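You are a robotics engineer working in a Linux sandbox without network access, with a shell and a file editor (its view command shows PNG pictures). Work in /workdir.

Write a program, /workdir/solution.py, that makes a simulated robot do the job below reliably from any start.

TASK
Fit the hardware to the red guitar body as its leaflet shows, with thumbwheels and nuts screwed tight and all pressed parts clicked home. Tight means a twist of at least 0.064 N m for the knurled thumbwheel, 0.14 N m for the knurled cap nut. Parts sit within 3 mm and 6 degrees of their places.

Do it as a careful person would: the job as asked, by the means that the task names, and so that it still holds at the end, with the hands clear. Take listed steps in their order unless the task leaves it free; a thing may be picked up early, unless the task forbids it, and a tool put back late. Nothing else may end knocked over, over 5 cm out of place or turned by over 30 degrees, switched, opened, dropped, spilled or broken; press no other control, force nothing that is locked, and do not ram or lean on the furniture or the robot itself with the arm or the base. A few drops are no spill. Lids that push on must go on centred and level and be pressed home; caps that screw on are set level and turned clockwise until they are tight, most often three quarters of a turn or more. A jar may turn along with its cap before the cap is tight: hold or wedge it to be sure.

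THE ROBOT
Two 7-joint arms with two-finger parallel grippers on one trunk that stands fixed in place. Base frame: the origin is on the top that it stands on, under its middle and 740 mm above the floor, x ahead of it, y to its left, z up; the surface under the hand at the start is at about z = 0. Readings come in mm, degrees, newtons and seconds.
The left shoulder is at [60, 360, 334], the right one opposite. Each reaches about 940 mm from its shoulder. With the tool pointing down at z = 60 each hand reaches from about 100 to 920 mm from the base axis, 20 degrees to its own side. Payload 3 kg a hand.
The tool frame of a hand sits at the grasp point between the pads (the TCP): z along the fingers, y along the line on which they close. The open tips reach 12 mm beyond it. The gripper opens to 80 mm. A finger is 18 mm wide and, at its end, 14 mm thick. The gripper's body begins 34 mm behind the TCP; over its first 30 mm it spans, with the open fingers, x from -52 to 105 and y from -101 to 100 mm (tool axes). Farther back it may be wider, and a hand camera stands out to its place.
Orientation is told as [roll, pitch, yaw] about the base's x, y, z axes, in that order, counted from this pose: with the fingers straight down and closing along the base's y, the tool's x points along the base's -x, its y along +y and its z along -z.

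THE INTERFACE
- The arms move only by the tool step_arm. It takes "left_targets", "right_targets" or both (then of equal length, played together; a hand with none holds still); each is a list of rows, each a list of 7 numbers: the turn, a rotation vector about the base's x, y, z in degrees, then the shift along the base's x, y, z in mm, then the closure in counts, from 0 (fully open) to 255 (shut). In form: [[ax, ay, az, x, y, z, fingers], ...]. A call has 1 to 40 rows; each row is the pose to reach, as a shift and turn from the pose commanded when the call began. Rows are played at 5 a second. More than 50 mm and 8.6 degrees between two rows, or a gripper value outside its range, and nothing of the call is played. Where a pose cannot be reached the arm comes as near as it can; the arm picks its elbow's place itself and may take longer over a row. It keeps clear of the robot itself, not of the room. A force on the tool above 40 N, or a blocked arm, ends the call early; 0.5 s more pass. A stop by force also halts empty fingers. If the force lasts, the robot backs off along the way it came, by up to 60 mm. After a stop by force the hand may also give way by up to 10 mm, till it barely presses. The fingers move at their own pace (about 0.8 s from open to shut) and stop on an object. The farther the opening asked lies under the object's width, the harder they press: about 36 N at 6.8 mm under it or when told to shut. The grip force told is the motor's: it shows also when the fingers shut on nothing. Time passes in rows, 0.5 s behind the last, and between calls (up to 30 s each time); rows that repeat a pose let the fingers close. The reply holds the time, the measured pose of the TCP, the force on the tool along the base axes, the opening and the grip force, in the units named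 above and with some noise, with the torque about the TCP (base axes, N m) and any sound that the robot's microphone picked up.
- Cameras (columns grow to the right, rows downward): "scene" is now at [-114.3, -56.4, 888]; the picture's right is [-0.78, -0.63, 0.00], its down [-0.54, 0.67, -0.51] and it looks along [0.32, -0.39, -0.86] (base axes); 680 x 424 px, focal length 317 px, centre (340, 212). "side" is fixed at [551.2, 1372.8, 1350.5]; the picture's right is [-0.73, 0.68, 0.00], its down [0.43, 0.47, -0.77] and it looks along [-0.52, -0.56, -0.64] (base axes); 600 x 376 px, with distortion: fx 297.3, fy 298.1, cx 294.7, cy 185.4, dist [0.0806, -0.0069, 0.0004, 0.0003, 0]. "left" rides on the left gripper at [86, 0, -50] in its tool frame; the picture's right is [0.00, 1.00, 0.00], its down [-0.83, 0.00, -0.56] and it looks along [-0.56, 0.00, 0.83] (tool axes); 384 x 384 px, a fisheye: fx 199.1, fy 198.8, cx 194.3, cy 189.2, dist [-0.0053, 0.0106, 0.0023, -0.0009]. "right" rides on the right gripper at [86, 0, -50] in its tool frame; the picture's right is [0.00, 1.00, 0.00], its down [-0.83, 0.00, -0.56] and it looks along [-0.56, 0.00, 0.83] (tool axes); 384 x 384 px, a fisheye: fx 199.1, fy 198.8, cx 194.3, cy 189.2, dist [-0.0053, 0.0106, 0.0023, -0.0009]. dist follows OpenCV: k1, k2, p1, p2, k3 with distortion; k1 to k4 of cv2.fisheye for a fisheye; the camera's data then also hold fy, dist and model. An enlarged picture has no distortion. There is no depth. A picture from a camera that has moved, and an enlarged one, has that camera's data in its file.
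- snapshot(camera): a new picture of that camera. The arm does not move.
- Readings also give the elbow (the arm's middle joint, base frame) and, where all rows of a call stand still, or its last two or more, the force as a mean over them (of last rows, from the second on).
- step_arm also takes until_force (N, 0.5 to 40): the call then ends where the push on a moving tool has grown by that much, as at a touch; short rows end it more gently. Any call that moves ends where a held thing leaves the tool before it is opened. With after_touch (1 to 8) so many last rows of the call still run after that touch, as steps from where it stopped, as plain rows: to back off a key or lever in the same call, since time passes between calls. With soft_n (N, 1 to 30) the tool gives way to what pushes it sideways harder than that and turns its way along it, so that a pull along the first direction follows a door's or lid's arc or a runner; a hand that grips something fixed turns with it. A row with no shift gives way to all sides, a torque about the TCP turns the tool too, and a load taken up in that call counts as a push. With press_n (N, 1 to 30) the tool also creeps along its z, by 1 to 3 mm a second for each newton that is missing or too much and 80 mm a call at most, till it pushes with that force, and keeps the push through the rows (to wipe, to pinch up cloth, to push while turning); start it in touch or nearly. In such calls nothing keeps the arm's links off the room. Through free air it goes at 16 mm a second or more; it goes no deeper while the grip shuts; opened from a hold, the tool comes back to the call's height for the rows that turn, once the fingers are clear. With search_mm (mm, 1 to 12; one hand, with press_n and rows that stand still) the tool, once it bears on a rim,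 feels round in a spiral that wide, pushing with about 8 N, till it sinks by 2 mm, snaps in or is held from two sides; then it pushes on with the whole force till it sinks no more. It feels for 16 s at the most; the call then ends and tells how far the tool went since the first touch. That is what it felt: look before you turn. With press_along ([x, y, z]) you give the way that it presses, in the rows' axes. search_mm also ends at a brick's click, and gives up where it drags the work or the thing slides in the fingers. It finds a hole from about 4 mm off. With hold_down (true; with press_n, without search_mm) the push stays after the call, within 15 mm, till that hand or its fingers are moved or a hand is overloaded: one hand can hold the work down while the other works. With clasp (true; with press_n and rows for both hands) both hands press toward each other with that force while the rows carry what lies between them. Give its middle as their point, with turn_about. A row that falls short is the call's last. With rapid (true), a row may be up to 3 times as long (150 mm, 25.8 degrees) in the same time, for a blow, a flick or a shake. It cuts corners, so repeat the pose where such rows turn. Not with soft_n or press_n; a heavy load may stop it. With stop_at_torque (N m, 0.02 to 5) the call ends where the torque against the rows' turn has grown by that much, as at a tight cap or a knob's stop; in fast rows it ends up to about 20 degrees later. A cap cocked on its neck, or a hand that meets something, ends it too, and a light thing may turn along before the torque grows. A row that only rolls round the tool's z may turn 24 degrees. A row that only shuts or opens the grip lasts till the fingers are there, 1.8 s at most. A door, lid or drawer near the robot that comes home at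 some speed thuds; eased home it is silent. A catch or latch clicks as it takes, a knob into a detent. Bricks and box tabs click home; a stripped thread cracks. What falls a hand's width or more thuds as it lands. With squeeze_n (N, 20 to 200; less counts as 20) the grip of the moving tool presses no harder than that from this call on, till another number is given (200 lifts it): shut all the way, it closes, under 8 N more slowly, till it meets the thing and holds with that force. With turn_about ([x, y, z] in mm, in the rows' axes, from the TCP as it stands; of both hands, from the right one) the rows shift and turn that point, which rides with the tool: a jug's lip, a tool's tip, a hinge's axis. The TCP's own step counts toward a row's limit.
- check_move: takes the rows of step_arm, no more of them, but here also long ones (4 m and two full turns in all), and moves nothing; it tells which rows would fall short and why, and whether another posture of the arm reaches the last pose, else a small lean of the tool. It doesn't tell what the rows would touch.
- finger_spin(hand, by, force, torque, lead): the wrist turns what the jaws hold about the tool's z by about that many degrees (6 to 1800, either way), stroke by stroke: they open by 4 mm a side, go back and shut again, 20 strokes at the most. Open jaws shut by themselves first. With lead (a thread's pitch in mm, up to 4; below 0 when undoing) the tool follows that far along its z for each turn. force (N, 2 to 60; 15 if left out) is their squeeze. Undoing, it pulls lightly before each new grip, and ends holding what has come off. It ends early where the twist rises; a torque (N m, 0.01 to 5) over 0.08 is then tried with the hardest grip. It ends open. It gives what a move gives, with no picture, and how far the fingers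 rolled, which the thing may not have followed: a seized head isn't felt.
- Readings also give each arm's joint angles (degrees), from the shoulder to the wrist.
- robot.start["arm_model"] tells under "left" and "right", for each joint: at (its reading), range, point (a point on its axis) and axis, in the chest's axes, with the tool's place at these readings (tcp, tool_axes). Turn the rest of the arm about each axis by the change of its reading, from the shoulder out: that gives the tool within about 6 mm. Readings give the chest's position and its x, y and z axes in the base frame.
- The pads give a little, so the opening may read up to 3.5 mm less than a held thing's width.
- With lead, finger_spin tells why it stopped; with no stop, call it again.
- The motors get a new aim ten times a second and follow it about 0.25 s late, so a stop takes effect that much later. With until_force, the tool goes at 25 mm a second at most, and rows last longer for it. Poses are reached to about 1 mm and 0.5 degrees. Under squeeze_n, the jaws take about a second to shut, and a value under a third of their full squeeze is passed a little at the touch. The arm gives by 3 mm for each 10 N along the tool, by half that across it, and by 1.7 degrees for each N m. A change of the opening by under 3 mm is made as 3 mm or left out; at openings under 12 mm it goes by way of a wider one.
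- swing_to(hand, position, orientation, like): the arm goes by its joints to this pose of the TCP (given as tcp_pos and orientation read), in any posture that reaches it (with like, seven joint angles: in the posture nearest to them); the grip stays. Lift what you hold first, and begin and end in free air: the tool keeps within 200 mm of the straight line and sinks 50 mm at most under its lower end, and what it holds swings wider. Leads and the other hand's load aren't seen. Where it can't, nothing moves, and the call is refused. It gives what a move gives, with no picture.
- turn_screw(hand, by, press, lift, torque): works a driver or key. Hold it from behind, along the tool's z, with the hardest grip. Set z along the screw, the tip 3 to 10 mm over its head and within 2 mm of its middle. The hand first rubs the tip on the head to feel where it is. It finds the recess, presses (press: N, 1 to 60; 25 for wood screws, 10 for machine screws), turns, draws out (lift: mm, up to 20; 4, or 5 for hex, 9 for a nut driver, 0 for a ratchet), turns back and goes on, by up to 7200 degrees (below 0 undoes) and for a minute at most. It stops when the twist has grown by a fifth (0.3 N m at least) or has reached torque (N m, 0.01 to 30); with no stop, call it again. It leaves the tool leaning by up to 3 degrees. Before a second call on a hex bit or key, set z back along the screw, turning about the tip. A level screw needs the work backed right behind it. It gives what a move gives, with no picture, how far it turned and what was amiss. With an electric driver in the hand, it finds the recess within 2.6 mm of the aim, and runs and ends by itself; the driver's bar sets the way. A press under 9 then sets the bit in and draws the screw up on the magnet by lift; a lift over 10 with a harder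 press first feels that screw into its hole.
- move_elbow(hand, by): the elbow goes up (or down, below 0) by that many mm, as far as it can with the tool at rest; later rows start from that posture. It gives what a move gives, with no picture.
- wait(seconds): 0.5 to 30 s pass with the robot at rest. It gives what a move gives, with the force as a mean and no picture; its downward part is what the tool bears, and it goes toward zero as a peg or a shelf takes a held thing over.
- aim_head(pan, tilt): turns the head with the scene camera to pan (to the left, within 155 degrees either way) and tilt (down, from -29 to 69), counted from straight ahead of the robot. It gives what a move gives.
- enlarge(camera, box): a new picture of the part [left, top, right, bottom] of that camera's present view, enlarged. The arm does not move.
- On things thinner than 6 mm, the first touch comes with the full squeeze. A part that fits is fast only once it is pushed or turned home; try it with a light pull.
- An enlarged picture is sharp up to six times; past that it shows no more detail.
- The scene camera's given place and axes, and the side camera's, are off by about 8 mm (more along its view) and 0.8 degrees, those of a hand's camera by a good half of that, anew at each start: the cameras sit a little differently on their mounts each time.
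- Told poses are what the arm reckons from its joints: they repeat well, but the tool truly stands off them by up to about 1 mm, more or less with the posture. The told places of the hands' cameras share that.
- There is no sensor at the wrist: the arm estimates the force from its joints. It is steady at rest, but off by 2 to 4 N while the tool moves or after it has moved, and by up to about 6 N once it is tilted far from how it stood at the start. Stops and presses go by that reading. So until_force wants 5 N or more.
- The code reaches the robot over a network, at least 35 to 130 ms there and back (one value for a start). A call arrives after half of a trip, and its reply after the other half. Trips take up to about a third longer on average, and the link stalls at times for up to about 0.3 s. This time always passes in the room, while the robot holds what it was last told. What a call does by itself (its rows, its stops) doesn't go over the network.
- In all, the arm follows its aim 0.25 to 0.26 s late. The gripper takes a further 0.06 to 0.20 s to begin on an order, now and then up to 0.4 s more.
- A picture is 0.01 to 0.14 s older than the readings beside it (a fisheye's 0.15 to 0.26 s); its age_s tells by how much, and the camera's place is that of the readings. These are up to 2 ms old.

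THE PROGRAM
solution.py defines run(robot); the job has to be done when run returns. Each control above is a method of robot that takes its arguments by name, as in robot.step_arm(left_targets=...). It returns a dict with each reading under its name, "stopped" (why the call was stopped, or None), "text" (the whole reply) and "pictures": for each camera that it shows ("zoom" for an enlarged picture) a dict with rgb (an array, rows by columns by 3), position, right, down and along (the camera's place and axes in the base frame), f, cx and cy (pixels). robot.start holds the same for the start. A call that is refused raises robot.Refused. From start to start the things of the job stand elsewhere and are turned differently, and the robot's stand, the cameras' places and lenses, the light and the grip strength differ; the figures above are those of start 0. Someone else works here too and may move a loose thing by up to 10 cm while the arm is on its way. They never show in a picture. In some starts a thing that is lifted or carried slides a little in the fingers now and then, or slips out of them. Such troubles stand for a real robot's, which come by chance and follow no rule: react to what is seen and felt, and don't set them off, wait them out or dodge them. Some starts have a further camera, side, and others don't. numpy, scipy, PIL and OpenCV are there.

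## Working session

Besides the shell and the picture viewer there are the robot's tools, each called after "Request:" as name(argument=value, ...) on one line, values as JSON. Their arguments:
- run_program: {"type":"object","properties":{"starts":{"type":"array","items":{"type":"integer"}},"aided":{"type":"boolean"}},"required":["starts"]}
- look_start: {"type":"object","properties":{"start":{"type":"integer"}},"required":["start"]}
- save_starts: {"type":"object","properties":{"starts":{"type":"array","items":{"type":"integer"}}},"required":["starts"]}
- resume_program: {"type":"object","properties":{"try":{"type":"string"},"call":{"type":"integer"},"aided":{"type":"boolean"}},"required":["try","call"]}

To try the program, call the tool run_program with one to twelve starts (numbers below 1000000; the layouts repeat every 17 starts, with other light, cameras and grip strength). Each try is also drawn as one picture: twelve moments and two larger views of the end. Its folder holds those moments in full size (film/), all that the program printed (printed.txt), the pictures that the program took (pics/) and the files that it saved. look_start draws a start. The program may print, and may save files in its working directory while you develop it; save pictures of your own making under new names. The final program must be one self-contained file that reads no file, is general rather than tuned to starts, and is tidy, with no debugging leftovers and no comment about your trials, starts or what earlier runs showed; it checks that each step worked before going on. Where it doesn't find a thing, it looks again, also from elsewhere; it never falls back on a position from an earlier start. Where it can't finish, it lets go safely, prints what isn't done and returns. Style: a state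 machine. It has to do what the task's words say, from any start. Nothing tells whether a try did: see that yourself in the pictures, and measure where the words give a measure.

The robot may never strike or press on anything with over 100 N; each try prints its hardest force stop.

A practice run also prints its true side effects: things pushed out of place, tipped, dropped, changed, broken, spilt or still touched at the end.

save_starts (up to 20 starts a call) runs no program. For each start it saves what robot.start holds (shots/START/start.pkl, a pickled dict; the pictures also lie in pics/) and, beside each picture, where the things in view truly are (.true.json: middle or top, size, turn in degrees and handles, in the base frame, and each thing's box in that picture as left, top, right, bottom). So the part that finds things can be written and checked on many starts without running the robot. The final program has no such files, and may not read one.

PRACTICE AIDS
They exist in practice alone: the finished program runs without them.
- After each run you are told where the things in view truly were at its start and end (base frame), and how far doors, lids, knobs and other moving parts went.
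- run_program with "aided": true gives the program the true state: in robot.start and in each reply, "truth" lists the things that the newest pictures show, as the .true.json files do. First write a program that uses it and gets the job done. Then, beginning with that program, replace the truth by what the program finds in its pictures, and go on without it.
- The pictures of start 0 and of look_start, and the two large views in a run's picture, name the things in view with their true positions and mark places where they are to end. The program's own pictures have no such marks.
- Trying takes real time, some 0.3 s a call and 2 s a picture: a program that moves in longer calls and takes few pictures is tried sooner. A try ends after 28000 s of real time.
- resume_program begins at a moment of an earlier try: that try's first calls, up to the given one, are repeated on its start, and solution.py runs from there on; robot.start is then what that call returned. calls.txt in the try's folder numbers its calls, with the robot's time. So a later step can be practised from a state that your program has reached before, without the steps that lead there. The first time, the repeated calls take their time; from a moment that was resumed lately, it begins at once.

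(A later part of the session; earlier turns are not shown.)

```bash
cd /workdir; cat src/45_search.py
```

```text
# ---------------------------------------------------------------------------------- finding parts

# Plain shapes match more easily by chance; glare dulls the edges of the gold pickup.
LEAST_SCORE = {TAILPIECE: 0.7, THUMBWHEEL: 0.7, CAP_NUT: 0.62, PICKGUARD: 0.8, RING: 0.65, GOLD_PICKUP: 0.37}


def least_score(kind):
    return LEAST_SCORE.get(kind, 0.45)


def colour_miss(tints, colour):
    """How far tints are from a colour; 1 is as far as the light usually takes it. Glare bleaches gold."""
    miss = np.linalg.norm((tints - np.float32(colour)) / np.float32((0.45, 0.1, 0.15)), axis=-1)
    return np.minimum(miss, 1.2 + 0.4 * colour_miss(tints, GLARE)) if colour is GOLD else miss


def draw_plan(views, grid):
    """The bench from above, in two channels of edges and three of tints. Steep views count most."""
    total, cell = np.zeros((*grid.shape[:2], 6), np.float32), grid[1, 0, 0] - grid[0, 0, 0]
    for view in views:
        cells = 8 * np.argwhere(view.shows(grid[::8, ::8]))
        if len(cells):
            window = tuple(slice(max(low - 8, 0), high + 9) for low, high in zip(cells.min(0), cells.max(0)))
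            pixels, blur = view.project(grid[window]), max(0.1, 0.5 * cell * view.f / view.eye[2] - 0.6)
            share = pick(cv2.erode(view.open, np.ones((3, 3))), pixels) * unit(view.eye - grid[window])[..., 2:] ** 8
            edges = edge_field(pick(cv2.GaussianBlur(view.tones, (0, 0), blur), pixels), 1.5)
            total[window] += share * np.dstack([edges, pick(view.tints, pixels), np.ones_like(share)])
    return total[..., :5] / (total[..., 5:] + 0.01)


def plan_cell(kind):
    return 1.5 if not kind.upright.symmetry else 2 if kind.body.width < 20 else 3


@cache
def stencils(kind, cell):
    """For each turn of a part, the directions of its main edges and the places of its colour in a plan."""
    points, tangents = kind.main_edges
    half, made = int(np.hypot(kind.body.length, kind.body.width) / 2 / cell) + 4, []
    for yaw in np.arange(0, kind.symmetry or 1, 70 * cell / kind.radius):
        edge, inner = (np.round(carry(pose(yaw=yaw), spots) / cell).astype(int) + half for spots in (points, kind.probes))
        x, y, _ = carry(pose(yaw=yaw), tangents).T
        stencil = np.zeros((2 * half + 1, 2 * half + 1, 3), np.float32)
        np.add.at(stencil[..., :2], (edge[:, 0], edge[:, 1]), np.c_[x * x - y * y, -2 * x * y] / len(x))
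        np.add.at(stencil[..., 2], (inner[:, 0], inner[:, 1]), 0.5 / len(inner))
        made.append((yaw, stencil))
    return made


def likely_poses(kind, cell, grid, plan, free, count):
    """The poses, seen from above, at which a plan suits a part best."""
    layers = np.dstack([plan[..., :2], np.exp(-colour_miss(plan[..., 2:], kind.colour) ** 2 / 4)])
    layers = cv2.copyMakeBorder(layers, *[len(stencils(kind, cell)[0][1]) // 2] * 4, cv2.BORDER_CONSTANT)
    best, yaws = np.zeros(free.shape, np.float32), np.zeros(free.shape)
    for yaw, stencil in stencils(kind, cell):
        match = cv2.matchTemplate(layers, stencil, cv2.TM_CCORR) * free
        yaws[match > best], best = yaw, np.maximum(match, best)
    peaks = np.argwhere((best > 0.25) & (best == cv2.dilate(best, np.ones((9, 9)))))
    peaks = sorted(map(tuple, peaks), key=lambda peak: -best[peak])[:count]
    return [pose(*grid[peak][:2], yaw=yaws[peak]) for peak in peaks]


def colour_penalty(views, kind, T):
    """What a part's score loses if it has the wrong colour in every view. On the guitar, metal mirrors the lacquer."""
    misses = []
    for view in views:
        spots = carry(T, kind.probes[~kind.shape.hides(kind.probes, carry(inverse(T), view.eye))])
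        if len(spots) > 4 and view.shows(spots).sum() > 4:
            tint = np.median(view.sample(view.tints, spots)[view.shows(spots)], 0)
            mirrored = np.clip(tint[1] - kind.colour[1], 0, 0.7) * (T[2, 3] > OFF_THE_BENCH and kind.colour in (GOLD, STEEL))
            misses.append(colour_miss(tint - mirrored * np.array(MIRRORED_LACQUER), kind.colour))
    return 0.2 * max(0, min(misses, default=9) - 0.9) ** 2


def examine(views, kind, T):
    """Refines a part's pose on the views that show it best, and scores it."""
    worth = [view.shows(carry(T, kind.probes)).mean() * unit(view.eye - T[:3, 3])[2] for view in views]
    views = [views[k] for k in np.argsort(worth)[:-4:-1] if worth[k] > 0.35]
    if colour_penalty(views, kind, T) > 1.5:
        return Part(kind, T)
    steps, floor, stereo = np.arange(-3, 3.1), T[2, 3], len(views) > 1
    perches = np.array([0, THUMBWHEEL.height] if kind in (SWITCH, JACK) and stereo else [0])   # a flange can hide a wheel
    turns = steps[::2] * 30 / kind.radius if kind.symmetry else [0]
    T = best_pose(views, kind.shape, T @ offsets(x=steps, y=steps, z=perches, yaw=turns))
    T = fit_shape(views, kind.shape, T, T, (1.5, 1.5, 0.5 * stereo, 0, 0, 2 * bool(kind.symmetry)), (1.5, 1.5))
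    score = np.sort([agreement(view, kind.shape, T) for view in views])[-2:].mean() - colour_penalty(views, kind, T)
    T[2, 3] = min(floor + perches, key=lambda z: abs(z - T[2, 3]))
    return Part(kind, T, score)


def find_parts(views, room, centre, half, wanted, floors=(), leniency=0.0):
    """Sightings in a rectangle of the bench, where such parts are laid out or else at the heights `floors`."""
    bench_views = [view.without(room.guitar_outline) for view in views]
    plans, found = {}, []
    for kind, count in wanted.items():
        for floor in floors or [kind.rest]:
            showing = views if floor > OFF_THE_BENCH else bench_views
            cell, z = plan_cell(kind), 4 * round((floor + np.median(kind.main_edges[0][:, 2]) + 1) / 4)
            if (cell, z) not in plans:
                grid = ground_grid(centre, half, cell, z)
                plans[cell, z] = grid, draw_plan(showing, grid), room.is_free(grid, floor)
            found += [examine(showing, kind, raised(T, floor))
                      for T in likely_poses(kind, cell, *plans[cell, z], 2 * count + 2)]
    return [part for part in found if part.score > least_score(part.kind) - leniency]


def fit_freely(views, coarse, form, T, random):
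    """The pose near T, at any height and tilt, that suits close views best. The first view is from above."""
    middle = T @ pose(z=form.height / 2)
    ray, best = carry(inverse(middle), views[0].eye), np.zeros((1, 6))
    for narrowing, count in ((1, 1201), (0.5, 401), (0.35, 401), (0.2, 401)):
        spread = narrowing * np.array([1.2, 1.2, 6, 12, 12, 2 + 60 / form.radius])
        values = np.resize(best, (count, 6)) + spread * random.normal(size=(count, 6))
        values[::3, 3:5], values[count // 2] = best[0, 3:5], best[0]
        moves = np.tile(np.eye(4), (count, 1, 1))
        moves[:, :3, :3] = Rotation.from_rotvec(values[:, 3:], degrees=True).as_matrix()
        moves[:, :3, 3] = values[:, :3] * (1, 1, 0) + values[:, 2:3] * unit(ray)
        poses = middle @ moves @ inverse(middle) @ T
        order = np.argsort(-evidence(coarse, form.shape, poses))
        best = values[order[:12]]
    return fit_shape(views, form.shape, poses[order[0]], middle, (2, 2, 2, 5, 5, 5), (2, 1.2, 0.7, 0.7))


def study(views, room, part, random):
    """A sighting that tells how a part lies, from close views: in which form, or how it leans on something."""
    kind, floor = part.kind.upright, part.pose[2, 3]
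    views = views if floor > OFF_THE_BENCH else [view.without(room.guitar_outline) for view in views]
    coarse, starts = [view.shrunk(max(1, view.scale(part.pose[:3, 3]) / 0.9)) for view in views], [(part.kind, part.pose)]
    cell = float(np.clip(round(kind.radius / 18, 1), 1, 3))
    for form in kind.forms:
        grid = ground_grid(part.pose[:2, 3], 1.5 * kind.radius + 32, cell, floor + np.median(form.main_edges[0][:, 2]))
        near = np.linalg.norm(grid[..., :2] - part.pose[:2, 3], axis=-1) < 15 + 0.5 * kind.radius
        yaws = range(0, form.symmetry or 1, 90 if abs(form.body.length - form.body.width) < 8 else 180)
        starts += [(form, raised(T, floor) @ pose(yaw=yaw))
                   for T in likely_poses(form, cell, grid, draw_plan(views[:1], grid), near, 2) for yaw in yaws]
    fits = [(form, fit_freely(views, coarse, form, T, random)) for form, T in starts]
    weights = [evidence(views, form.shape, T[None], expected=0.4)[0] for form, T in fits]
    resting = [form_of(kind, T @ form.lie)[0] in kind.forms for form, T in fits]
    form, T = fits[np.argmax(weights + 0.15 * np.abs(weights) * resting)]
    score = np.sort([agreement(view, form.shape, T) for view in views])[-2:].mean() - colour_penalty(views, form, T)
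    form, T = form_of(kind, T @ form.lie)
    T[2, 3] = next((z for z in (0, kind.rest, GUITAR_TOP) if abs(z - T[2, 3]) < 2.5), max(T[2, 3], 0))
    return Part(form, T, score, sighted=True)


def overlap(a, b):
    """Whether two sightings claim the same spot."""
    def inside(a, b):
        return (b.kind.body.distance(carry(inverse(b.pose) @ a.pose, a.kind.probes)) < 0).mean()
    return max(inside(a, b), inside(b, a)) > 0.15


def merit(sighting, known):
    """By how much a sighting of a lost part is better than it needs to be; it loses where other things are known to be."""
    doubts = [0]
    for other in known:
        below, above = sorted((sighting, other), key=lambda part: part.pose[2, 3])
        rise = above.pose[2, 3] - below.pose[2, 3]
        if other.kind.upright is sighting.kind.upright and apart(other.pose, sighting.pose) < 8 + 0.6 * rise:
            return -np.inf
        doubts.append(0.25 * (overlap(sighting, other) and rise < below.kind.height - 4))
    return sighting.score - least_score(sighting.kind) - max(doubts)


def sift(sightings, wanted, known):
    """The surest sightings that can all be true beside the known parts."""
    parts = []
    for part in sorted(sightings, key=lambda part: -part.score):
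        if (sum(other.kind.upright is part.kind.upright for other in parts) < wanted[part.kind.upright]
                and not any(overlap(part, other) for other in parts + known)):
            parts.append(part)
    return parts


class Overview:
    """A picture round a point that can be taken again from the same posture, to see what has changed since."""

    def __init__(self, arm, point, half):
        self.posture, self.point, self.half, self.room = arm.arrival, point, half, arm.room
        self.view, self.parts = arm.look(point, half), [replace(part) for part in arm.room.parts]
        self.over_guitar = encloses(self.room.guitar_outline, pose(*point))

    def novelty(self, view):
        """Where a later view shows something else, other than the bare mat or lacquer."""
        before, corners = self.view, ground_grid(self.point[:2], 100, 200, self.point[2]).reshape(-1, 3)
        warp = cv2.getPerspectiveTransform(np.float32(before.project(corners)), np.float32(view.project(corners)))
        old, shown = (cv2.warpPerspective(image, warp, view.open.shape) for image in (np.float32(before.rgb), before.open))
        exposure = np.median((old + 1) / (view.rgb + np.float32(1)))
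        old, new = (cv2.GaussianBlur(np.log(image + 40), (0, 0), 1.2) for image in (old, exposure * view.rgb))
        change = np.maximum(new - cv2.dilate(old, None), cv2.erode(old, None) - new).max(2)
        shown &= view.open if self.over_guitar else view.without(self.room.guitar_outline).open
        _, red, yellow = np.moveaxis(view.tints, 2, 0)
        bare = (np.hypot(red, yellow) < 0.09) | (red > 0.8 + 0.7 * yellow)
        return ((change > 0.08) & ~bare) * cv2.erode(shown, None, iterations=3)

    def leads(self, view, lost):
        """Guesses at where a lost part lies, one for each new thing in a later view, scored by its size and colour."""
        def moved(parts, others):
            return [part for part in parts if not any(np.abs(part.pose - other.pose).max() < 2 for other in others)]

        kind, now, scale = lost.kind.upright, [part for part in self.room.parts if part is not lost], view.scale(self.point)
        new = self.novelty(view) & ~silhouettes(view, moved(now, self.parts))
        new = cv2.morphologyEx(new, cv2.MORPH_OPEN, np.ones((3, 3)))
        vacated = silhouettes(view, [part for part in moved(self.parts, now) if part.kind.upright is not kind])
        count, labels = cv2.connectedComponents(cv2.dilate(new, None, iterations=4))
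        for pixels in (np.argwhere((labels == label) & (new > 0))[:, ::-1] for label in range(1, count)):
            if len(pixels) > 20 * scale ** 2:
                middle, sides, _ = cv2.minAreaRect(pixels)
                rays = view.at_heights(pixels[::1 + len(pixels) // 150], np.arange(90, -1, -1.0) + kind.height / 2)
                free = Relief(self.room, rays[0, -1], lost, cell=1).distance(rays - kind.height / 2 * UP)
                floor = np.percentile(90 - np.argmax(free <= 0, 1), 70)
                size = min(1, len(pixels) / scale ** 2 / (0.3 * kind.body.length * min(kind.body.width, 2 * kind.height)))
                size *= min(1, (2 * max(kind.radius, 0.6 * kind.height) + 12) * scale / max(sides)) ** 2
                colour = np.exp(-np.percentile(colour_miss(pick(view.tints, pixels), kind.colour), 30) ** 2 / 8)
                score = size * (0.4 + 0.6 * colour) * (1 - 0.6 * pick(vacated, pixels).mean()) * (floor < 88)
                yield Part(kind, pose(*view.at_heights([middle], [floor + kind.height / 2])[0, 0, :2], floor), score)


def silhouettes(view, parts):
    """The pixels that parts cover, with a margin."""
    mask = np.zeros_like(view.open)
    for part in parts:
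        pixels = np.round(view.project(carry(part.pose, part.kind.shape.corners)).clip(-1e4, 1e4)).astype(np.int32)
        cv2.fillConvexPoly(mask, cv2.convexHull(pixels), 1)
    return cv2.dilate(mask, None, iterations=4)


def find_clutter(views, room, centre, half):
    """The outlines of what else stands on the bench. A stand ends just under the parts that rest on it."""
    grid = ground_grid(centre, half, 1.5, 12)
    tints = cv2.GaussianBlur(draw_plan([view.without(room.guitar_outline) for view in views], grid)[..., 2:], (0, 0), 1.5)
    free = room.is_free(grid, 0, foot_radius=150) & (room.distance(grid + 60 * UP) > 45) & (grid[..., 0] > 0)
    for part in room.parts:
        if not part.kind.rest:
            free &= part.kind.body.distance(carry(inverse(part.pose), grid)) > 4
    free = cv2.erode(free.astype(np.uint8), np.ones((7, 7)))
    things = cv2.morphologyEx(free * ((tints[..., 1] > 0.14) | (tints[..., 2] < -0.2)), cv2.MORPH_OPEN, np.ones((13, 13)))
    outlines = []
    for contour in cv2.findContours(things, cv2.RETR_EXTERNAL, cv2.CHAIN_APPROX_SIMPLE)[0]:
        columns, rows = cv2.convexHull(contour)[:, 0].T
        outline = grid[rows, columns, :2]
        rests = [part.kind.rest - 4.5 for part in room.parts if encloses(outline, part.pose)]
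        outlines.append(at_height(outline, min(rests, default=30)))
    return outlines
```

```bash
cd /workdir; cat src/40_view.py
```

```text
# ---------------------------------------------------------------------------------- seeing

TINTS = np.float32([[1 / 3, 1, 0], [1 / 3, -1, 1], [1 / 3, 0, -1]])


def told_pose(picture):
    """The camera's pose as the robot tells it."""
    T = pose(*picture["position"])
    T[:3, :3] = Rotation.from_matrix(np.transpose([picture[key] for key in ("right", "down", "along")])).as_matrix()
    return T


class View:
    """An undistorted picture of a hand camera. `error` holds how far it is off its told mount, and the arm's tilt."""

    def __init__(self, picture, mount, error, gap, usual_mat):
        self.rgb, self.f, self.usual_mat = picture["rgb"], picture["f"], usual_mat
        self.centre = np.array([picture["cx"], picture["cy"]])
        self.told, self.mount = told_pose(picture), mount
        self.correct(error)
        self.open = np.ones(self.rgb.shape[:2], np.uint8)
        for low, high in hand_boxes(gap)[np.r_[:2, -6:0]]:
            skin = carry(self.tool, box_skin(low - 0.7, high + 0.7, 30))
            ahead = skin[(skin - self.eye) @ self.camera[:3, 2] > 5]
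            cv2.fillConvexPoly(self.open, cv2.convexHull(np.round(self.project(ahead)).astype(np.int32)), 0)
        self.open[:3] = self.open[-3:] = self.open[:, :3] = self.open[:, -3:] = 0

    def correct(self, error):
        level = self.told.copy()
        level[:3, :3] = twist((0, 0, 0, *error[6:], 0))[:3, :3] @ level[:3, :3]
        self.camera, self.tool = level @ twist(error[:6]), level @ inverse(self.mount)
        self.eye = self.camera[:3, 3]

    def project(self, points):
        local = (points - self.eye) @ self.camera[:3, :3]
        return self.f * local[..., :2] / np.maximum(local[..., 2:], 1e-3) + self.centre

    def shows(self, points):
        """Whether points lie in the picture, and not behind the camera's own hand."""
        return self.sample(self.open, points)[..., 0] > 0

    def without(self, outline):
        """The view without what lies behind an outline."""
        view = copy.copy(self)
        view.open = cv2.fillPoly(self.open.copy(), [np.round(self.project(outline).clip(-1e4, 1e4)).astype(np.int32)], 0)
        return view

    def shrunk(self, factor):
        """The view with fewer pixels, in which edges are wider."""
        view = copy.copy(self)
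        view.f, view.centre = self.f / factor, (self.centre + 0.5) / factor - 0.5
        tones, view.open = (cv2.resize(image, None, fx=1 / factor, fy=1 / factor, interpolation=cv2.INTER_AREA)
                            for image in (self.tones, self.open))
        view.grain = edge_field(cv2.GaussianBlur(tones, (0, 0), 1.0), 2.5)
        return view

    def scale(self, point):
        """Pixels for each mm at a point."""
        return self.f / np.linalg.norm(point - self.eye)

    @cached_property
    def tones(self):
        """The picture on a scale on which equal contrasts are equal steps, in light and in shadow."""
        return cv2.GaussianBlur(np.log(self.rgb.astype(np.float32) + 12), (0, 0), 1.0)

    @cached_property
    def grain(self):
        return edge_field(self.tones, 2.5)

    @cached_property
    def mat(self):
        """A small picture of the green mat: its colour times its share in each pixel, and that share."""
        colours = self.tones @ TINTS
        share = np.float32((colours[..., 1:2] < -0.025) & (colours[..., 2:] > 0.05)) * self.open[..., None]
        return cv2.resize(np.dstack([colours * share, share]), None, fx=0.125, fy=0.125, interpolation=cv2.INTER_AREA)

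    @cached_property
    def tints(self):
        """The picture's colours as they differ from those of the mat near by, or else from its usual ones."""
        near = cv2.GaussianBlur(self.mat, (0, 0), 3 * self.f / self.eye[2])
        near += 0.01 * self.mat.mean((0, 1)) + 0.003 * self.usual_mat
        return self.tones @ TINTS - cv2.resize(near[..., :3] / (near[..., 3:] + 1e-9), self.open.shape[::-1])

    def at_heights(self, pixels, heights):
        """The points that lie on each pixel's line of sight at each of the heights."""
        rays = at_height((pixels - self.centre) / self.f, 1) @ self.camera[:3, :3].T
        return self.eye + rays[:, None] * (np.array(heights)[:, None] - self.eye[2]) / rays[:, None, 2:]

    def sample(self, image, points):
        return pick(image, self.project(points))

    def find_edges(self, image, points, tangents, reach, rising=False):
        """Searches across model edges for the image's edges: their pixels, normals and strengths."""
        pixels = self.project(points)
        along = unit(self.project(points + 0.1 * tangents) - pixels)
        across = np.c_[-along[:, 1], along[:, 0]]
        reach = max(2.5, reach * self.scale(points.mean(0)))
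        steps = np.arange(-np.ceil(reach) - 1, np.ceil(reach) + 1.1, 0.5)
        lines = pixels[:, None] + steps[:, None] * across[:, None]
        profile = sum(pick(image, lines + side * along[:, None]) for side in (-1.5, 0, 1.5)) / 3
        slope, steps = profile[:, 4:] - profile[:, :-4], steps[2:-2]
        slope = slope[..., 0] if rising else np.linalg.norm(slope, axis=2)
        peaks = (slope[:, 1:-1] >= slope[:, :-2]) & (slope[:, 1:-1] > slope[:, 2:])
        best = 1 + np.argmax(peaks * slope[:, 1:-1] * np.exp(-0.5 * (steps[1:-1] / reach) ** 2), 1)
        before, peak, after = (slope[np.arange(len(best)), best + k] for k in (-1, 0, 1))
        shift = steps[best] + np.clip(0.25 * (before - after) / np.minimum(before - 2 * peak + after, -1e-6), -0.5, 0.5)
        return pixels + shift[:, None] * across, across, peak * peaks.any(1) * self.shows(points)


def pick(image, pixels):
    """The image's values at these pixels, with the channels last."""
    grid = np.clip(pixels, -10, 5000).astype(np.float32).reshape(len(pixels), -1, 2)
    values = cv2.remap(image, grid[..., 0], grid[..., 1], cv2.INTER_LINEAR, borderMode=cv2.BORDER_REPLICATE)
    return values.reshape(*pixels.shape[:-1], -1)


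def edge_field(tones, blur):
    """Two channels that hold each edge's direction as a doubled angle, with a length of about 1 on a clear edge."""
    gx, gy = (cv2.Sobel(tones, cv2.CV_32F, *order, scale=1 / 8) for order in ((1, 0), (0, 1)))
    xx, yy, xy = dot(gx, gx), dot(gy, gy), dot(gx, gy)
    energy = 0.5 * (xx + yy) + cv2.GaussianBlur(xx + yy, (0, 0), blur) * 0.7 + 0.0004
    return np.dstack([xx - yy, 2 * xy]) / energy[..., None]


def ground_grid(centre, half, cell, z):
    """A rectangle of level points round a centre; rows run along x, columns along y."""
    axes = [middle + np.arange(-reach, reach + cell / 2, cell) for middle, reach in zip(centre, np.broadcast_to(half, 2))]
    return np.stack(np.meshgrid(*axes, [z], indexing="ij"), -1)[:, :, 0]


def redness(rgb):
    """A channel in which the lacquer stands out, whatever white glare lies on it."""
    return cv2.GaussianBlur(rgb.astype(np.float32) @ np.float32([1, -2, 1]), (0, 0), 1.0)


def spot_guitar(view):
    """The guitar's rough pose from its red top with the cavities in it, or None."""
    grid = ground_grid(view.at_heights([view.centre], [GUITAR_TOP])[0, 0], 520, 2, GUITAR_TOP)
    red = view.sample(redness(view.rgb) / (view.rgb.mean(2, dtype=np.float32) + 10), grid)[..., 0]
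    red = (np.clip(red * 4, -1, 1) * view.shows(grid)).astype(np.float32)
    patch = ground_grid((0, 0), 240, 2, 0)
    best, found = 0.55, None
    for yaw in range(-20, 21, 2):
        body = np.zeros(patch.shape[:2], np.uint8)
        corners = carry(pose(yaw=yaw), at_height(GUITAR_OUTLINE, 0))[:, 1::-1]
        cv2.fillPoly(body, [np.round(corners / 2 + 120).astype(np.int32)], 1)
        local = carry(pose(yaw=-yaw), patch)
        top = body * np.all([cavity.distance(local) > 0 for cavity in GUITAR_CAVITIES], 0)
        template = ((2.0 * top - 1) * cv2.dilate(body, np.ones((15, 15)))).astype(np.float32)
        match = cv2.filter2D(red, -1, template, borderType=cv2.BORDER_CONSTANT) / np.abs(template).sum()
        if match.max() > best:
            best, found = match.max(), pose(*grid[np.unravel_index(match.argmax(), match.shape)], yaw=yaw)
    return found


def softened(misses, scale):
    """Misses for a least-squares fit in which those far beyond the scale hardly count."""
    return np.sign(misses) * scale * np.sqrt(np.log1p((misses / scale) ** 2))


def fit_guitar(views, cavities, guitar, error, guitar_known=False):
    """Fits a camera's error, and the guitar's pose unless it is known, to the rims of the cavities."""
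    points, normals = (np.vstack(part) for part in zip(*(cavity.outline(3) for cavity in cavities)))
    points, tangents = at_height(points, 0), at_height(normals[:, ::-1] * (-1, 1), 0)
    images = [redness(view.rgb) for view in views]
    spread = np.r_[[8] * 3, [1] * 3, 0.05, 0.05, [0.01 if guitar_known else 100] * 3]

    def placed(values):
        for view in views:
            view.correct(values[:8])
        return guitar @ pose(*values[8:10], yaw=values[10])

    def gaps(values):
        rim = carry(placed(values), points)
        return np.concatenate([dot(view.project(rim) - pixels, across)[strength > 6]
                               for view, (pixels, across, strength) in zip(views, seen)])

    def misses(values):
        return np.r_[softened(gaps(values), max(0.5, reach / 2)), values / spread]

    values = np.r_[error, 0, 0, 0]
    for reach in (10, 8, 5, 3, 1.5, 0.8, 0.8):
        T = placed(values)
        seen = [view.find_edges(image, carry(T, points), tangents @ T[:3, :3].T, reach, rising=True)
                for view, image in zip(views, images)]
        values = least_squares(misses, values).x
    shown = sum(view.shows(carry(T, points)).sum() for view in views)
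    return placed(values), values[:8], (np.abs(gaps(values)) < 1).sum() / max(shown, 100)


def edge_match(view, poses, points, tangents):
    """For a stack of poses: how well a picture follows a shape's edge at each point, and how much of it shows there."""
    placed = carry(poses, points)
    pixels = view.project(placed)
    step = view.project(carry(poses, points + 0.1 * tangents)) - pixels
    along = unit(step)
    doubled = np.stack([along[..., 1] ** 2 - along[..., 0] ** 2, -2 * along[..., 0] * along[..., 1]], -1)
    length = 10 * dot(step, along) / view.scale(poses[0, :3, 3])
    return dot(pick(view.grain, pixels), doubled), pick(view.open, pixels)[..., 0] * length


def agreement(view, shape, T):
    """How well the edges of a shape that should show are there: about 1 if all are clear."""
    (match,), (length,) = edge_match(view, T[None], *shape.edges(carry(inverse(T), view.eye)))
    return match[length > 0].sum() / max((length > 0).sum(), 0.3 * len(match))


def evidence(views, shape, poses, expected=0.25):
    """For each of a stack of like poses, the length of the edges that the pictures bear out, less those that they lack."""
    middle, total = inverse(poses[len(poses) // 2]), 0
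    for view in views:
        edges = shape.edges(carry(middle, view.eye))
        matches = (edge_match(view, poses[k:k + 200], *edges) for k in range(0, len(poses), 200))
        total += np.concatenate([dot(match - expected, length) for match, length in matches])
    return total


def offsets(**ranges):
    """A stack of small poses: a grid over the named coordinates."""
    return np.array([pose(**dict(zip(ranges, values))) for values in itertools.product(*ranges.values())])


@cache
def surroundings(turning):
    """The poses that a thing may have come to by a small mishap."""
    steps = np.arange(-14, 14.1)
    return offsets(x=steps, y=steps, yaw=np.arange(-10, 10.1, 2) if turning else [0])


def best_pose(views, shape, poses):
    return poses[np.argmax(evidence(views, shape, poses))]


def fit_shape(views, shape, start, frame, spread, reaches=(1.2, 0.7, 0.4)):
    """Refines a shape's pose on the pictures' edges. `spread` is the expected shift and turn in the axes of `frame`."""
    spread, values = np.maximum(spread, 1e-3), np.zeros(6)

    def placed(values):
        return frame @ twist(values) @ inverse(frame) @ start

    def misses(values):
        T = placed(values)
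        off = np.concatenate([dot(view.project(carry(T, points)) - pixels, across) / view.scale(T[:3, 3]) * weight
                              for view, points, pixels, across, weight in seen])
        return np.r_[softened(off, reach / 2), 0.8 * values / spread]

    for reach in reaches:
        T, seen = placed(values), []
        for view in views:
            points, tangents = shape.edges(carry(inverse(T), view.eye))
            pixels, across, strength = view.find_edges(view.tones, carry(T, points), tangents @ T[:3, :3].T, reach)
            seen.append((view, points, pixels, across, np.sqrt(np.clip(strength / 0.25 - 0.15, 0, 1))))
        values = least_squares(misses, values, x_scale=spread, max_nfev=12).x
    return placed(values)
```

```bash
cd /workdir; cat src/50_arm.py
```

```text
# ---------------------------------------------------------------------------------- the arms

class Arm:
    """Plans and makes the moves of one arm, and takes the pictures of its camera."""

    TRAVEL_FLOOR = 88        # all that travels stays above the guitar and what is fitted to it
    STROKE = 96              # how far the wrist rolls at a time to turn a screw
    WOUND_UP = -93           # the last joint's angle at the start of such a stroke
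    JOINT_COST = np.array([1, 1, 1, 1, 0.7, 0.5, 0.25])
    PARKED = {"right": (0, -45, 0, 95, 0, 90, 0), "left": (-62, -40, 0, 145, 0, 75, 0)}

    def __init__(self, robot, side, room):
        self.robot, self.side, self.room = robot, side, room
        self.kinematics = Kinematics(robot.start, side)
        self.foot = self.kinematics.shoulder[:2, 3]
        room.arm_feet.append(self.foot)
        self.lens = robot.start["pictures"][side]
        self.reply = robot.start
        self.mount = inverse(self.tool) @ told_pose(self.lens)
        self.error = np.zeros(8)
        self.usual_mat = np.zeros(4, np.float32)
        self.calibrated = False
        self.other = None
        self.rest = self.joints      # how this arm stands while the other one works
        self.arrival = self.joints   # where its last journey ended
        self.way = UP                # how the hand gets back up from where it works
        self.closure = 0
        self.settled = True
        self.snapped = False
        self.refused = []            # postures that the robot would not take
        self.load = np.zeros((0, 3))
        self.skin = np.vstack([box_skin(low, high, 30) for low, high in hand_boxes(80)[1:8]])
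        self.random = np.random.default_rng(0)

    def read(self, name):
        return self.reply[f"{self.side}_{name}"]

    @property
    def tool(self):
        roll, pitch, yaw = self.read("orientation")
        return pose(*self.read("tcp_pos"), yaw=yaw, pitch=pitch, roll=roll) @ FINGERS_DOWN

    @property
    def joints(self):
        return np.array(self.read("joint angles"), float)

    # -- planning

    def carrying(self, load=np.zeros((0, 3))):
        """This arm as it would plan with another load, or with none."""
        arm = copy.copy(self)
        arm.load = load
        return arm

    def bulk(self):
        """Centres and radii of balls that cover the arm and its hand at rest."""
        frames = self.kinematics.frames(self.rest)
        hand = carry(frames[0, -1], np.array([(0, -60, -60), (0, 60, -60), (60, 0, -55), (0, 0, -30)]))
        return np.r_[self.kinematics.balls(frames)[0], hand], np.r_[self.kinematics.BALLS[:, 4], [62] * 4]

    def clearance(self, q, travelling=True):
        """How far the arm keeps from the room, the other arm and itself, for each row of joint angles."""
        frames = self.kinematics.frames(q)
        balls, link, radius = self.kinematics.balls(frames), *self.kinematics.BALLS[:, [0, 4]].T
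        hand = carry(frames[:, -1], np.r_[self.skin, self.load])
        points = np.concatenate([balls[:, link > 1], hand], 1)
        radii = np.r_[radius[link > 1], np.zeros(hand.shape[1])]
        outer = np.r_[link[link > 1] > 5, np.ones(hand.shape[1], bool)]
        others, other_radii = self.other.bulk()
        links = radii > 0
        margins = np.where(outer, 3 + 3 * travelling, 10) * links
        free = [(self.room.distance(points) - radii - margins)[:, links | travelling].min(1),
                (points[..., 2] - radii - self.TRAVEL_FLOOR)[:, ~outer | travelling].min(1),
                ball_gap(points, radii, others[None], other_radii) - (22 if travelling else 8),
                ball_gap(points[:, outer], radii[outer], balls[:, link < 3], radius[link < 3]),
                ball_gap(balls[:, link == 5], radius[link == 5], balls[:, link < 3], radius[link < 3]) - 20]
        return np.min(free, 0)

    def headroom(self, q):
        """How far the wrist and the hand keep from the walls and leaflets. The robot's long rolls of the wrist need room."""
        frames = self.kinematics.frames(q)
        wrist = self.room.distance(self.kinematics.balls(frames)[:, -7:]) - self.kinematics.BALLS[-7:, 4]
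        return min(wrist.min(), self.room.distance(carry(frames[:, -1], np.r_[self.skin, self.load])).min())

    def from_refused(self, q):
        return np.min([np.linalg.norm((q - bad) * self.JOINT_COST, axis=-1) for bad in self.refused], 0, initial=99)

    def hover(self, tools):
        """The height of the TCP at which a journey begins or ends with the tool turned like this."""
        return self.TRAVEL_FLOOR + 16 - (tools[..., 2, :3] @ np.r_[self.skin, self.load].T).min(-1)

    def plan(self, first, *onward, rolling=False):
        """The best posture at `first` from which the tool can go on through the other poses, and its cost.

        With the upper arm upright and the elbow turned aside the arm is unsteady. Rolling the wrist to and fro makes
        any turned elbow drift there, unless the wrist is bent over backward.
        """
        postures = self.kinematics.postures(first, 2)
        last = (first, *onward)[-1][:3, 3]
        cramped = np.linalg.norm(last[:2] - self.foot) < 215 and last[2] < 45    # no room to bend the wrist over
        q = postures = postures[(np.abs(postures[:, 4]) < (115 if cramped else 160)) & (self.from_refused(postures) > 8)]
        if not len(q):
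            return None, np.inf
        free, slack = self.clearance(q), self.kinematics.room_to_limits(q)
        for T in onward:
            good = free > 3
            if not good.any():
                return None, np.inf
            postures, free, slack = postures[good], free[good], slack[good]
            q, reached = self.kinematics.follow(q[good], T)
            free = np.minimum(free, np.where(reached, self.clearance(q, travelling=False), -1))
            slack = np.minimum(slack, self.kinematics.room_to_limits(q))
        upright = np.where(rolling & (np.abs(q[:, 4]) < 110), 4, np.exp(-(q[:, 1] / 12) ** 2))
        cost = (0.3 * np.linalg.norm((postures - self.joints) * self.JOINT_COST, axis=1)
                + 0.4 * np.abs(postures[:, [0, 2, 4]]).sum(1) + 2 * np.maximum(0, 16 - free)
                + np.interp(self.kinematics.room_to_limits(q), (2, 6, 12), (130, 30, 0)) + 4 * np.maximum(0, 9 - slack)
                + 100 * upright * np.sin(np.radians(q[:, 2])) ** 2 + 0.3 * rolling * np.abs(q[:, 6] - self.WOUND_UP))
        cost[(free <= 3) | (slack <= 2)] = np.inf
        return (postures[cost.argmin()], cost.min()) if np.isfinite(cost.min()) else (None, np.inf)

    def passable(self, a, b):
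        """Whether the joints can go straight from a to b; ends that lie close to something may be left."""
        length = np.abs((b - a) * self.JOINT_COST).max()
        share = np.linspace(0, 1, 3 + int(length / 2))
        path = a + share[:, None] * (b - a)
        return all((free >= np.minimum(free[0] + share * length / 4, free[-1] + (1 - share) * length / 4).clip(max=9) - 1).all()
                   for free in (self.clearance(path), self.from_refused(path) + 0 * share))

    def route(self, goal):
        """Postures that lead to the goal, or None: a tree is grown from each end until the two meet."""
        trees = [[[self.joints]], [[goal]]]
        low, high = self.kinematics.low + 6, self.kinematics.high - 6
        meeting = [trees[0][0], trees[1][0]]
        for attempt in range(4000):
            if meeting and self.passable(meeting[0][-1], meeting[1][-1]):
                return self.shorten(meeting[0] + meeting[1][::-1])
            share = self.random.random()
            aim = self.joints + share * (goal - self.joints) + self.random.normal(0, min(90, 12 + attempt / 3), 7)
            aim, meeting = np.clip(aim, low, high), None
            branch = self.nearest(trees[attempt % 2], aim)
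            step = aim - branch[-1]
            new = branch[-1] + step * min(1, 45 / np.linalg.norm(step * self.JOINT_COST))
            if self.clearance(new)[0] > 8 and self.passable(branch[-1], new):
                trees[attempt % 2].append(branch + [new])
                meeting = [self.nearest(tree, new) for tree in trees]
        return None

    def nearest(self, tree, q):
        return tree[np.linalg.norm((np.array([branch[-1] for branch in tree]) - q) * self.JOINT_COST, axis=1).argmin()]

    def shorten(self, path):
        short = [path[0]]
        while len(path) > 1:
            far = next(k for k in range(len(path) - 1, 0, -1) if k == 1 or self.passable(path[0], path[k]))
            path = path[far:]
            short.append(path[0])
        return short

    # -- moving

    def call(self, name, **arguments):
        try:
            self.reply = getattr(self.robot, name)(**arguments)
        except self.robot.Refused as refusal:
            raise Setback(f"{name} was refused: {refusal}")
        self.settled = name == "wait"
        self.snapped |= "snap" in self.reply["text"].partition("heard")[2]
        return self.reply["stopped"]

    def settle(self):
        if not self.settled:
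            self.call("wait", seconds=0.5)

    def swing(self, q, halvings=3):
        """One stage of a journey; False if the robot will not take that posture.

        What the robot refuses is done in halves, and a last short piece in a straight line, which needs less room.
        """
        T = self.kinematics.frames(q)[0, -1]
        angles = Rotation.from_matrix((T @ FINGERS_DOWN)[:3, :3]).as_euler("xyz", degrees=True)
        start = self.joints
        try:
            stopped = self.call("swing_to", hand=self.side, position=T[:3, 3].tolist(), orientation=angles.tolist(),
                                like=q.tolist())
        except Setback:
            far = np.abs(q - self.joints).max()
            if halvings and far > 12:
                return self.swing((self.joints + q) / 2, halvings - 1) and self.swing(q, halvings - 1)
            stopped = far < 25 and self.move(T, pace=20)
        if stopped and "blocked" in stopped:
            back = start - self.joints
            self.move(self.kinematics.frames(self.joints + back * 10 / max(10, *np.abs(back)))[0, -1], pace=10)
            self.refused.append(q)
        if stopped:
            raise Setback(f"the swing was stopped: {stopped}")
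        reached, meant = self.kinematics.balls(self.kinematics.frames([self.joints, q]))
        off = np.linalg.norm(reached - meant, axis=1)[self.kinematics.BALLS[:, 0] > 2]
        if off.max() > 70 or off[-1] > 15:
            self.refused.append(q)
            return False
        return True

    def stages(self, a, b):
        """The ends of swings from a to b that stay on the checked path. They are shorter where the wrist has little room."""
        room = self.headroom(np.linspace(a, b, 9))
        far, roll = np.abs((b - a) * self.JOINT_COST).max(), abs(b[6] - a[6])
        if far <= np.clip(room, 12, 45) and roll <= np.clip(25 + 2 * room, 40, 180):
            return [b]
        split = np.linspace(a, b, max(3, 2 + int(max(far / 45, roll / 180))))
        return [q for first, last in zip(split, split[1:]) for q in self.stages(first, last)]

    def journey(self, goal):
        """Swings to a posture through free air; False if it cannot."""
        for _ in range(6):
            path = self.from_refused(goal) > 4 and self.route(goal)
            if not path:
                break
            if all(self.swing(q) for a, b in zip(path, path[1:]) for q in self.stages(a, b)):
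                self.arrival, self.way = goal, UP
                self.settle()
                return True
        return False

    def travel(self, goal):
        if not self.journey(goal):
            raise Setback(f"the {self.side} arm cannot swing there")

    def go(self, T):
        """Travels to a tool pose; False if the arm cannot."""
        posture, _ = self.plan(T)
        return posture is not None and self.journey(posture)

    def park(self):
        self.rest = np.array(self.PARKED[self.side], float)
        self.travel(self.rest)

    def rows(self, target, pace, start=None):
        start = self.tool if start is None else start
        step = np.r_[turn_between(start, target), target[:3, 3] - start[:3, 3]]
        count = int(np.ceil(max(np.linalg.norm(step[3:]) / pace, np.linalg.norm(step[:3]) / 7, 1)))
        return [[*(step * k / count).tolist(), self.closure] for k in range(1, count + 1)]

    def play(self, rows, **options):
        return self.call("step_arm", **{f"{self.side}_targets": rows}, **options)

    def move(self, target, pace=30, **options):
        """Moves the tool in a straight line at `pace` mm a row; returns why it stopped, if it did."""
        while True:
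            rows = self.rows(target, pace)
            stopped = self.play(rows[:40], **options)
            if stopped or len(rows) <= 40:
                return stopped

    def glide(self, target, pace=30):
        """A straight move that has to get there untouched."""
        stopped = self.move(target, pace)
        if stopped or np.linalg.norm(self.tool[:3, 3] - target[:3, 3]) > 12:
            raise Setback(f"the move fell short: {stopped or 'out of reach'}")

    def ease(self, target, pace=30, within=0.25):
        """Moves the tool to a pose and takes up what the motors fall short by."""
        for _ in range(4):
            self.settle()
            if (np.linalg.norm(self.tool[:3, 3] - target[:3, 3]) < 4 * within
                    and max(apart(self.tool, target), np.linalg.norm(turn_between(self.tool, target))) < within):
                break
            self.glide(target, pace)

    def rise(self, by=np.inf):
        """Draws the hand back up; if the arm cannot do that in a straight line, to where its last journey ended."""
        height = min(self.hover(self.tool), self.tool[2, 3] + by)
        if self.tool[2, 3] < height - 1:
            stopped = self.move(pose(*(height - self.tool[2, 3]) * self.way) @ self.tool, pace=15)
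            if "force" in (stopped or "") or (self.tool[2, 3] < height - 12 and not self.swing(self.arrival)):
                raise Setback(f"the hand does not get up: {stopped or 'out of reach'}")

    def press(self, force, rows=8, **options):
        return self.play([[0, 0, 0, 0, 0, 0, self.closure]] * rows, press_n=force, **options)

    def drag(self, target, pace):
        """Moves the tool sideways while it bears lightly on what is under it."""
        self.play(self.rows(self.tool, pace) * 2 + self.rows(target, pace), press_n=5, press_along=[0, 0, -1])

    def relax(self):
        """Takes back the push that is left after a touch, a press or a search."""
        self.settle()
        force = np.array(self.read("ft_force"))
        give = (0.22, 0.22, 0.3 * (force[2] > 0)) * (force - 2 * np.sign(force)) * (np.abs(force) > 6)
        if give.any():
            self.move(pose(*give) @ self.tool, pace=3)

    def set_gap(self, gap):
        self.closure = int(np.clip(round(255 * (1 - gap / 80)), 0, 255))
        self.play([[0, 0, 0, 0, 0, 0, self.closure]])

    # -- looking

    def look(self, point, half):
        """A picture that reaches about `half` mm round a point."""
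        self.settle()
        local = carry(inverse(self.tool @ self.mount @ twist(self.error[:6])), np.array(point, float))
        corners = (local[:2] + half * np.linalg.norm(local) / local[2] * np.array([(-1, -1), (-1, 1), (1, -1), (1, 1)]))
        off_axis = np.linalg.norm(corners, axis=1, keepdims=True)
        pixels = self.lens["f"] * unit(corners) * np.arctan2(off_axis, local[2]) + (self.lens["cx"], self.lens["cy"])
        size = self.lens["rgb"].shape[0]
        side = int(np.clip(np.ptp(pixels, axis=0).mean(), size / 6, size))
        left, top = np.clip(np.round(pixels.mean(0) - side / 2), 0, size - side).astype(int).tolist()
        reply = self.robot.enlarge(camera=self.side, box=[left, top, left + side, top + side])
        return View(reply["pictures"]["zoom"], self.mount, self.error, self.read("finger_gap"), self.usual_mat)

    def in_sight(self, q, point):
        """Whether the camera sees a point past the room and both arms."""
        frames = self.kinematics.frames(q)
        eye = (frames[0, -1] @ self.mount)[:3, 3]
        ray = (eye + np.linspace(0.1, 0.9, 17)[:, None] * (point - eye))[None]
        own = self.kinematics.BALLS[:, 0] < 5
        others, radii = self.other.bulk()
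        return min(self.room.distance(ray).min() + 10, ball_gap(ray, np.zeros(17), others[None], radii)[0],
                   ball_gap(ray, np.zeros(17), self.kinematics.balls(frames)[:, own], self.kinematics.BALLS[own, 4])[0]) > 0

    def face(self, point, distance, yaws=range(-135, 181, 45), pitch=24, toward=UP):
        """Takes the camera to where it looks at a point, as nearly from the side `toward` as it can; False if it cannot."""
        point, best, chosen = np.array(point, float), np.inf, None
        rays = [toward] + [pose(yaw=bearing, pitch=slant)[:3, 2] for slant in (15, 30, 45) for bearing in range(0, 360, 45)]
        for off, ray in sorted(zip(np.degrees(np.arccos(np.minimum(np.dot(rays, toward), 1))), rays), key=lambda ray: ray[0]):
            for yaw in yaws:
                if 4 * off >= best:
                    break
                aim = twist((0, 0, 0, *np.degrees(np.arccos(ray[2])) * unit(np.cross(UP, ray))))
                camera = aim @ pose(yaw=yaw, pitch=pitch) @ FINGERS_DOWN @ self.mount
                camera[:3, 3] = point + distance * ray
                q, cost = self.plan(camera @ inverse(self.mount))
                cost += 4 * off
                if cost < best and self.in_sight(q, point):
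                    best, chosen = cost, q
        return chosen is not None and self.journey(chosen)


def ball_gap(points, radii, centres, centre_radii):
    """The least gap between two sets of balls, for each row."""
    square = dot(points, points)[:, :, None] + dot(centres, centres)[:, None] - 2 * points @ np.swapaxes(centres, 1, 2)
    return (np.sqrt(np.maximum(square, 0)) - radii[:, None] - centre_radii).min((1, 2))
```

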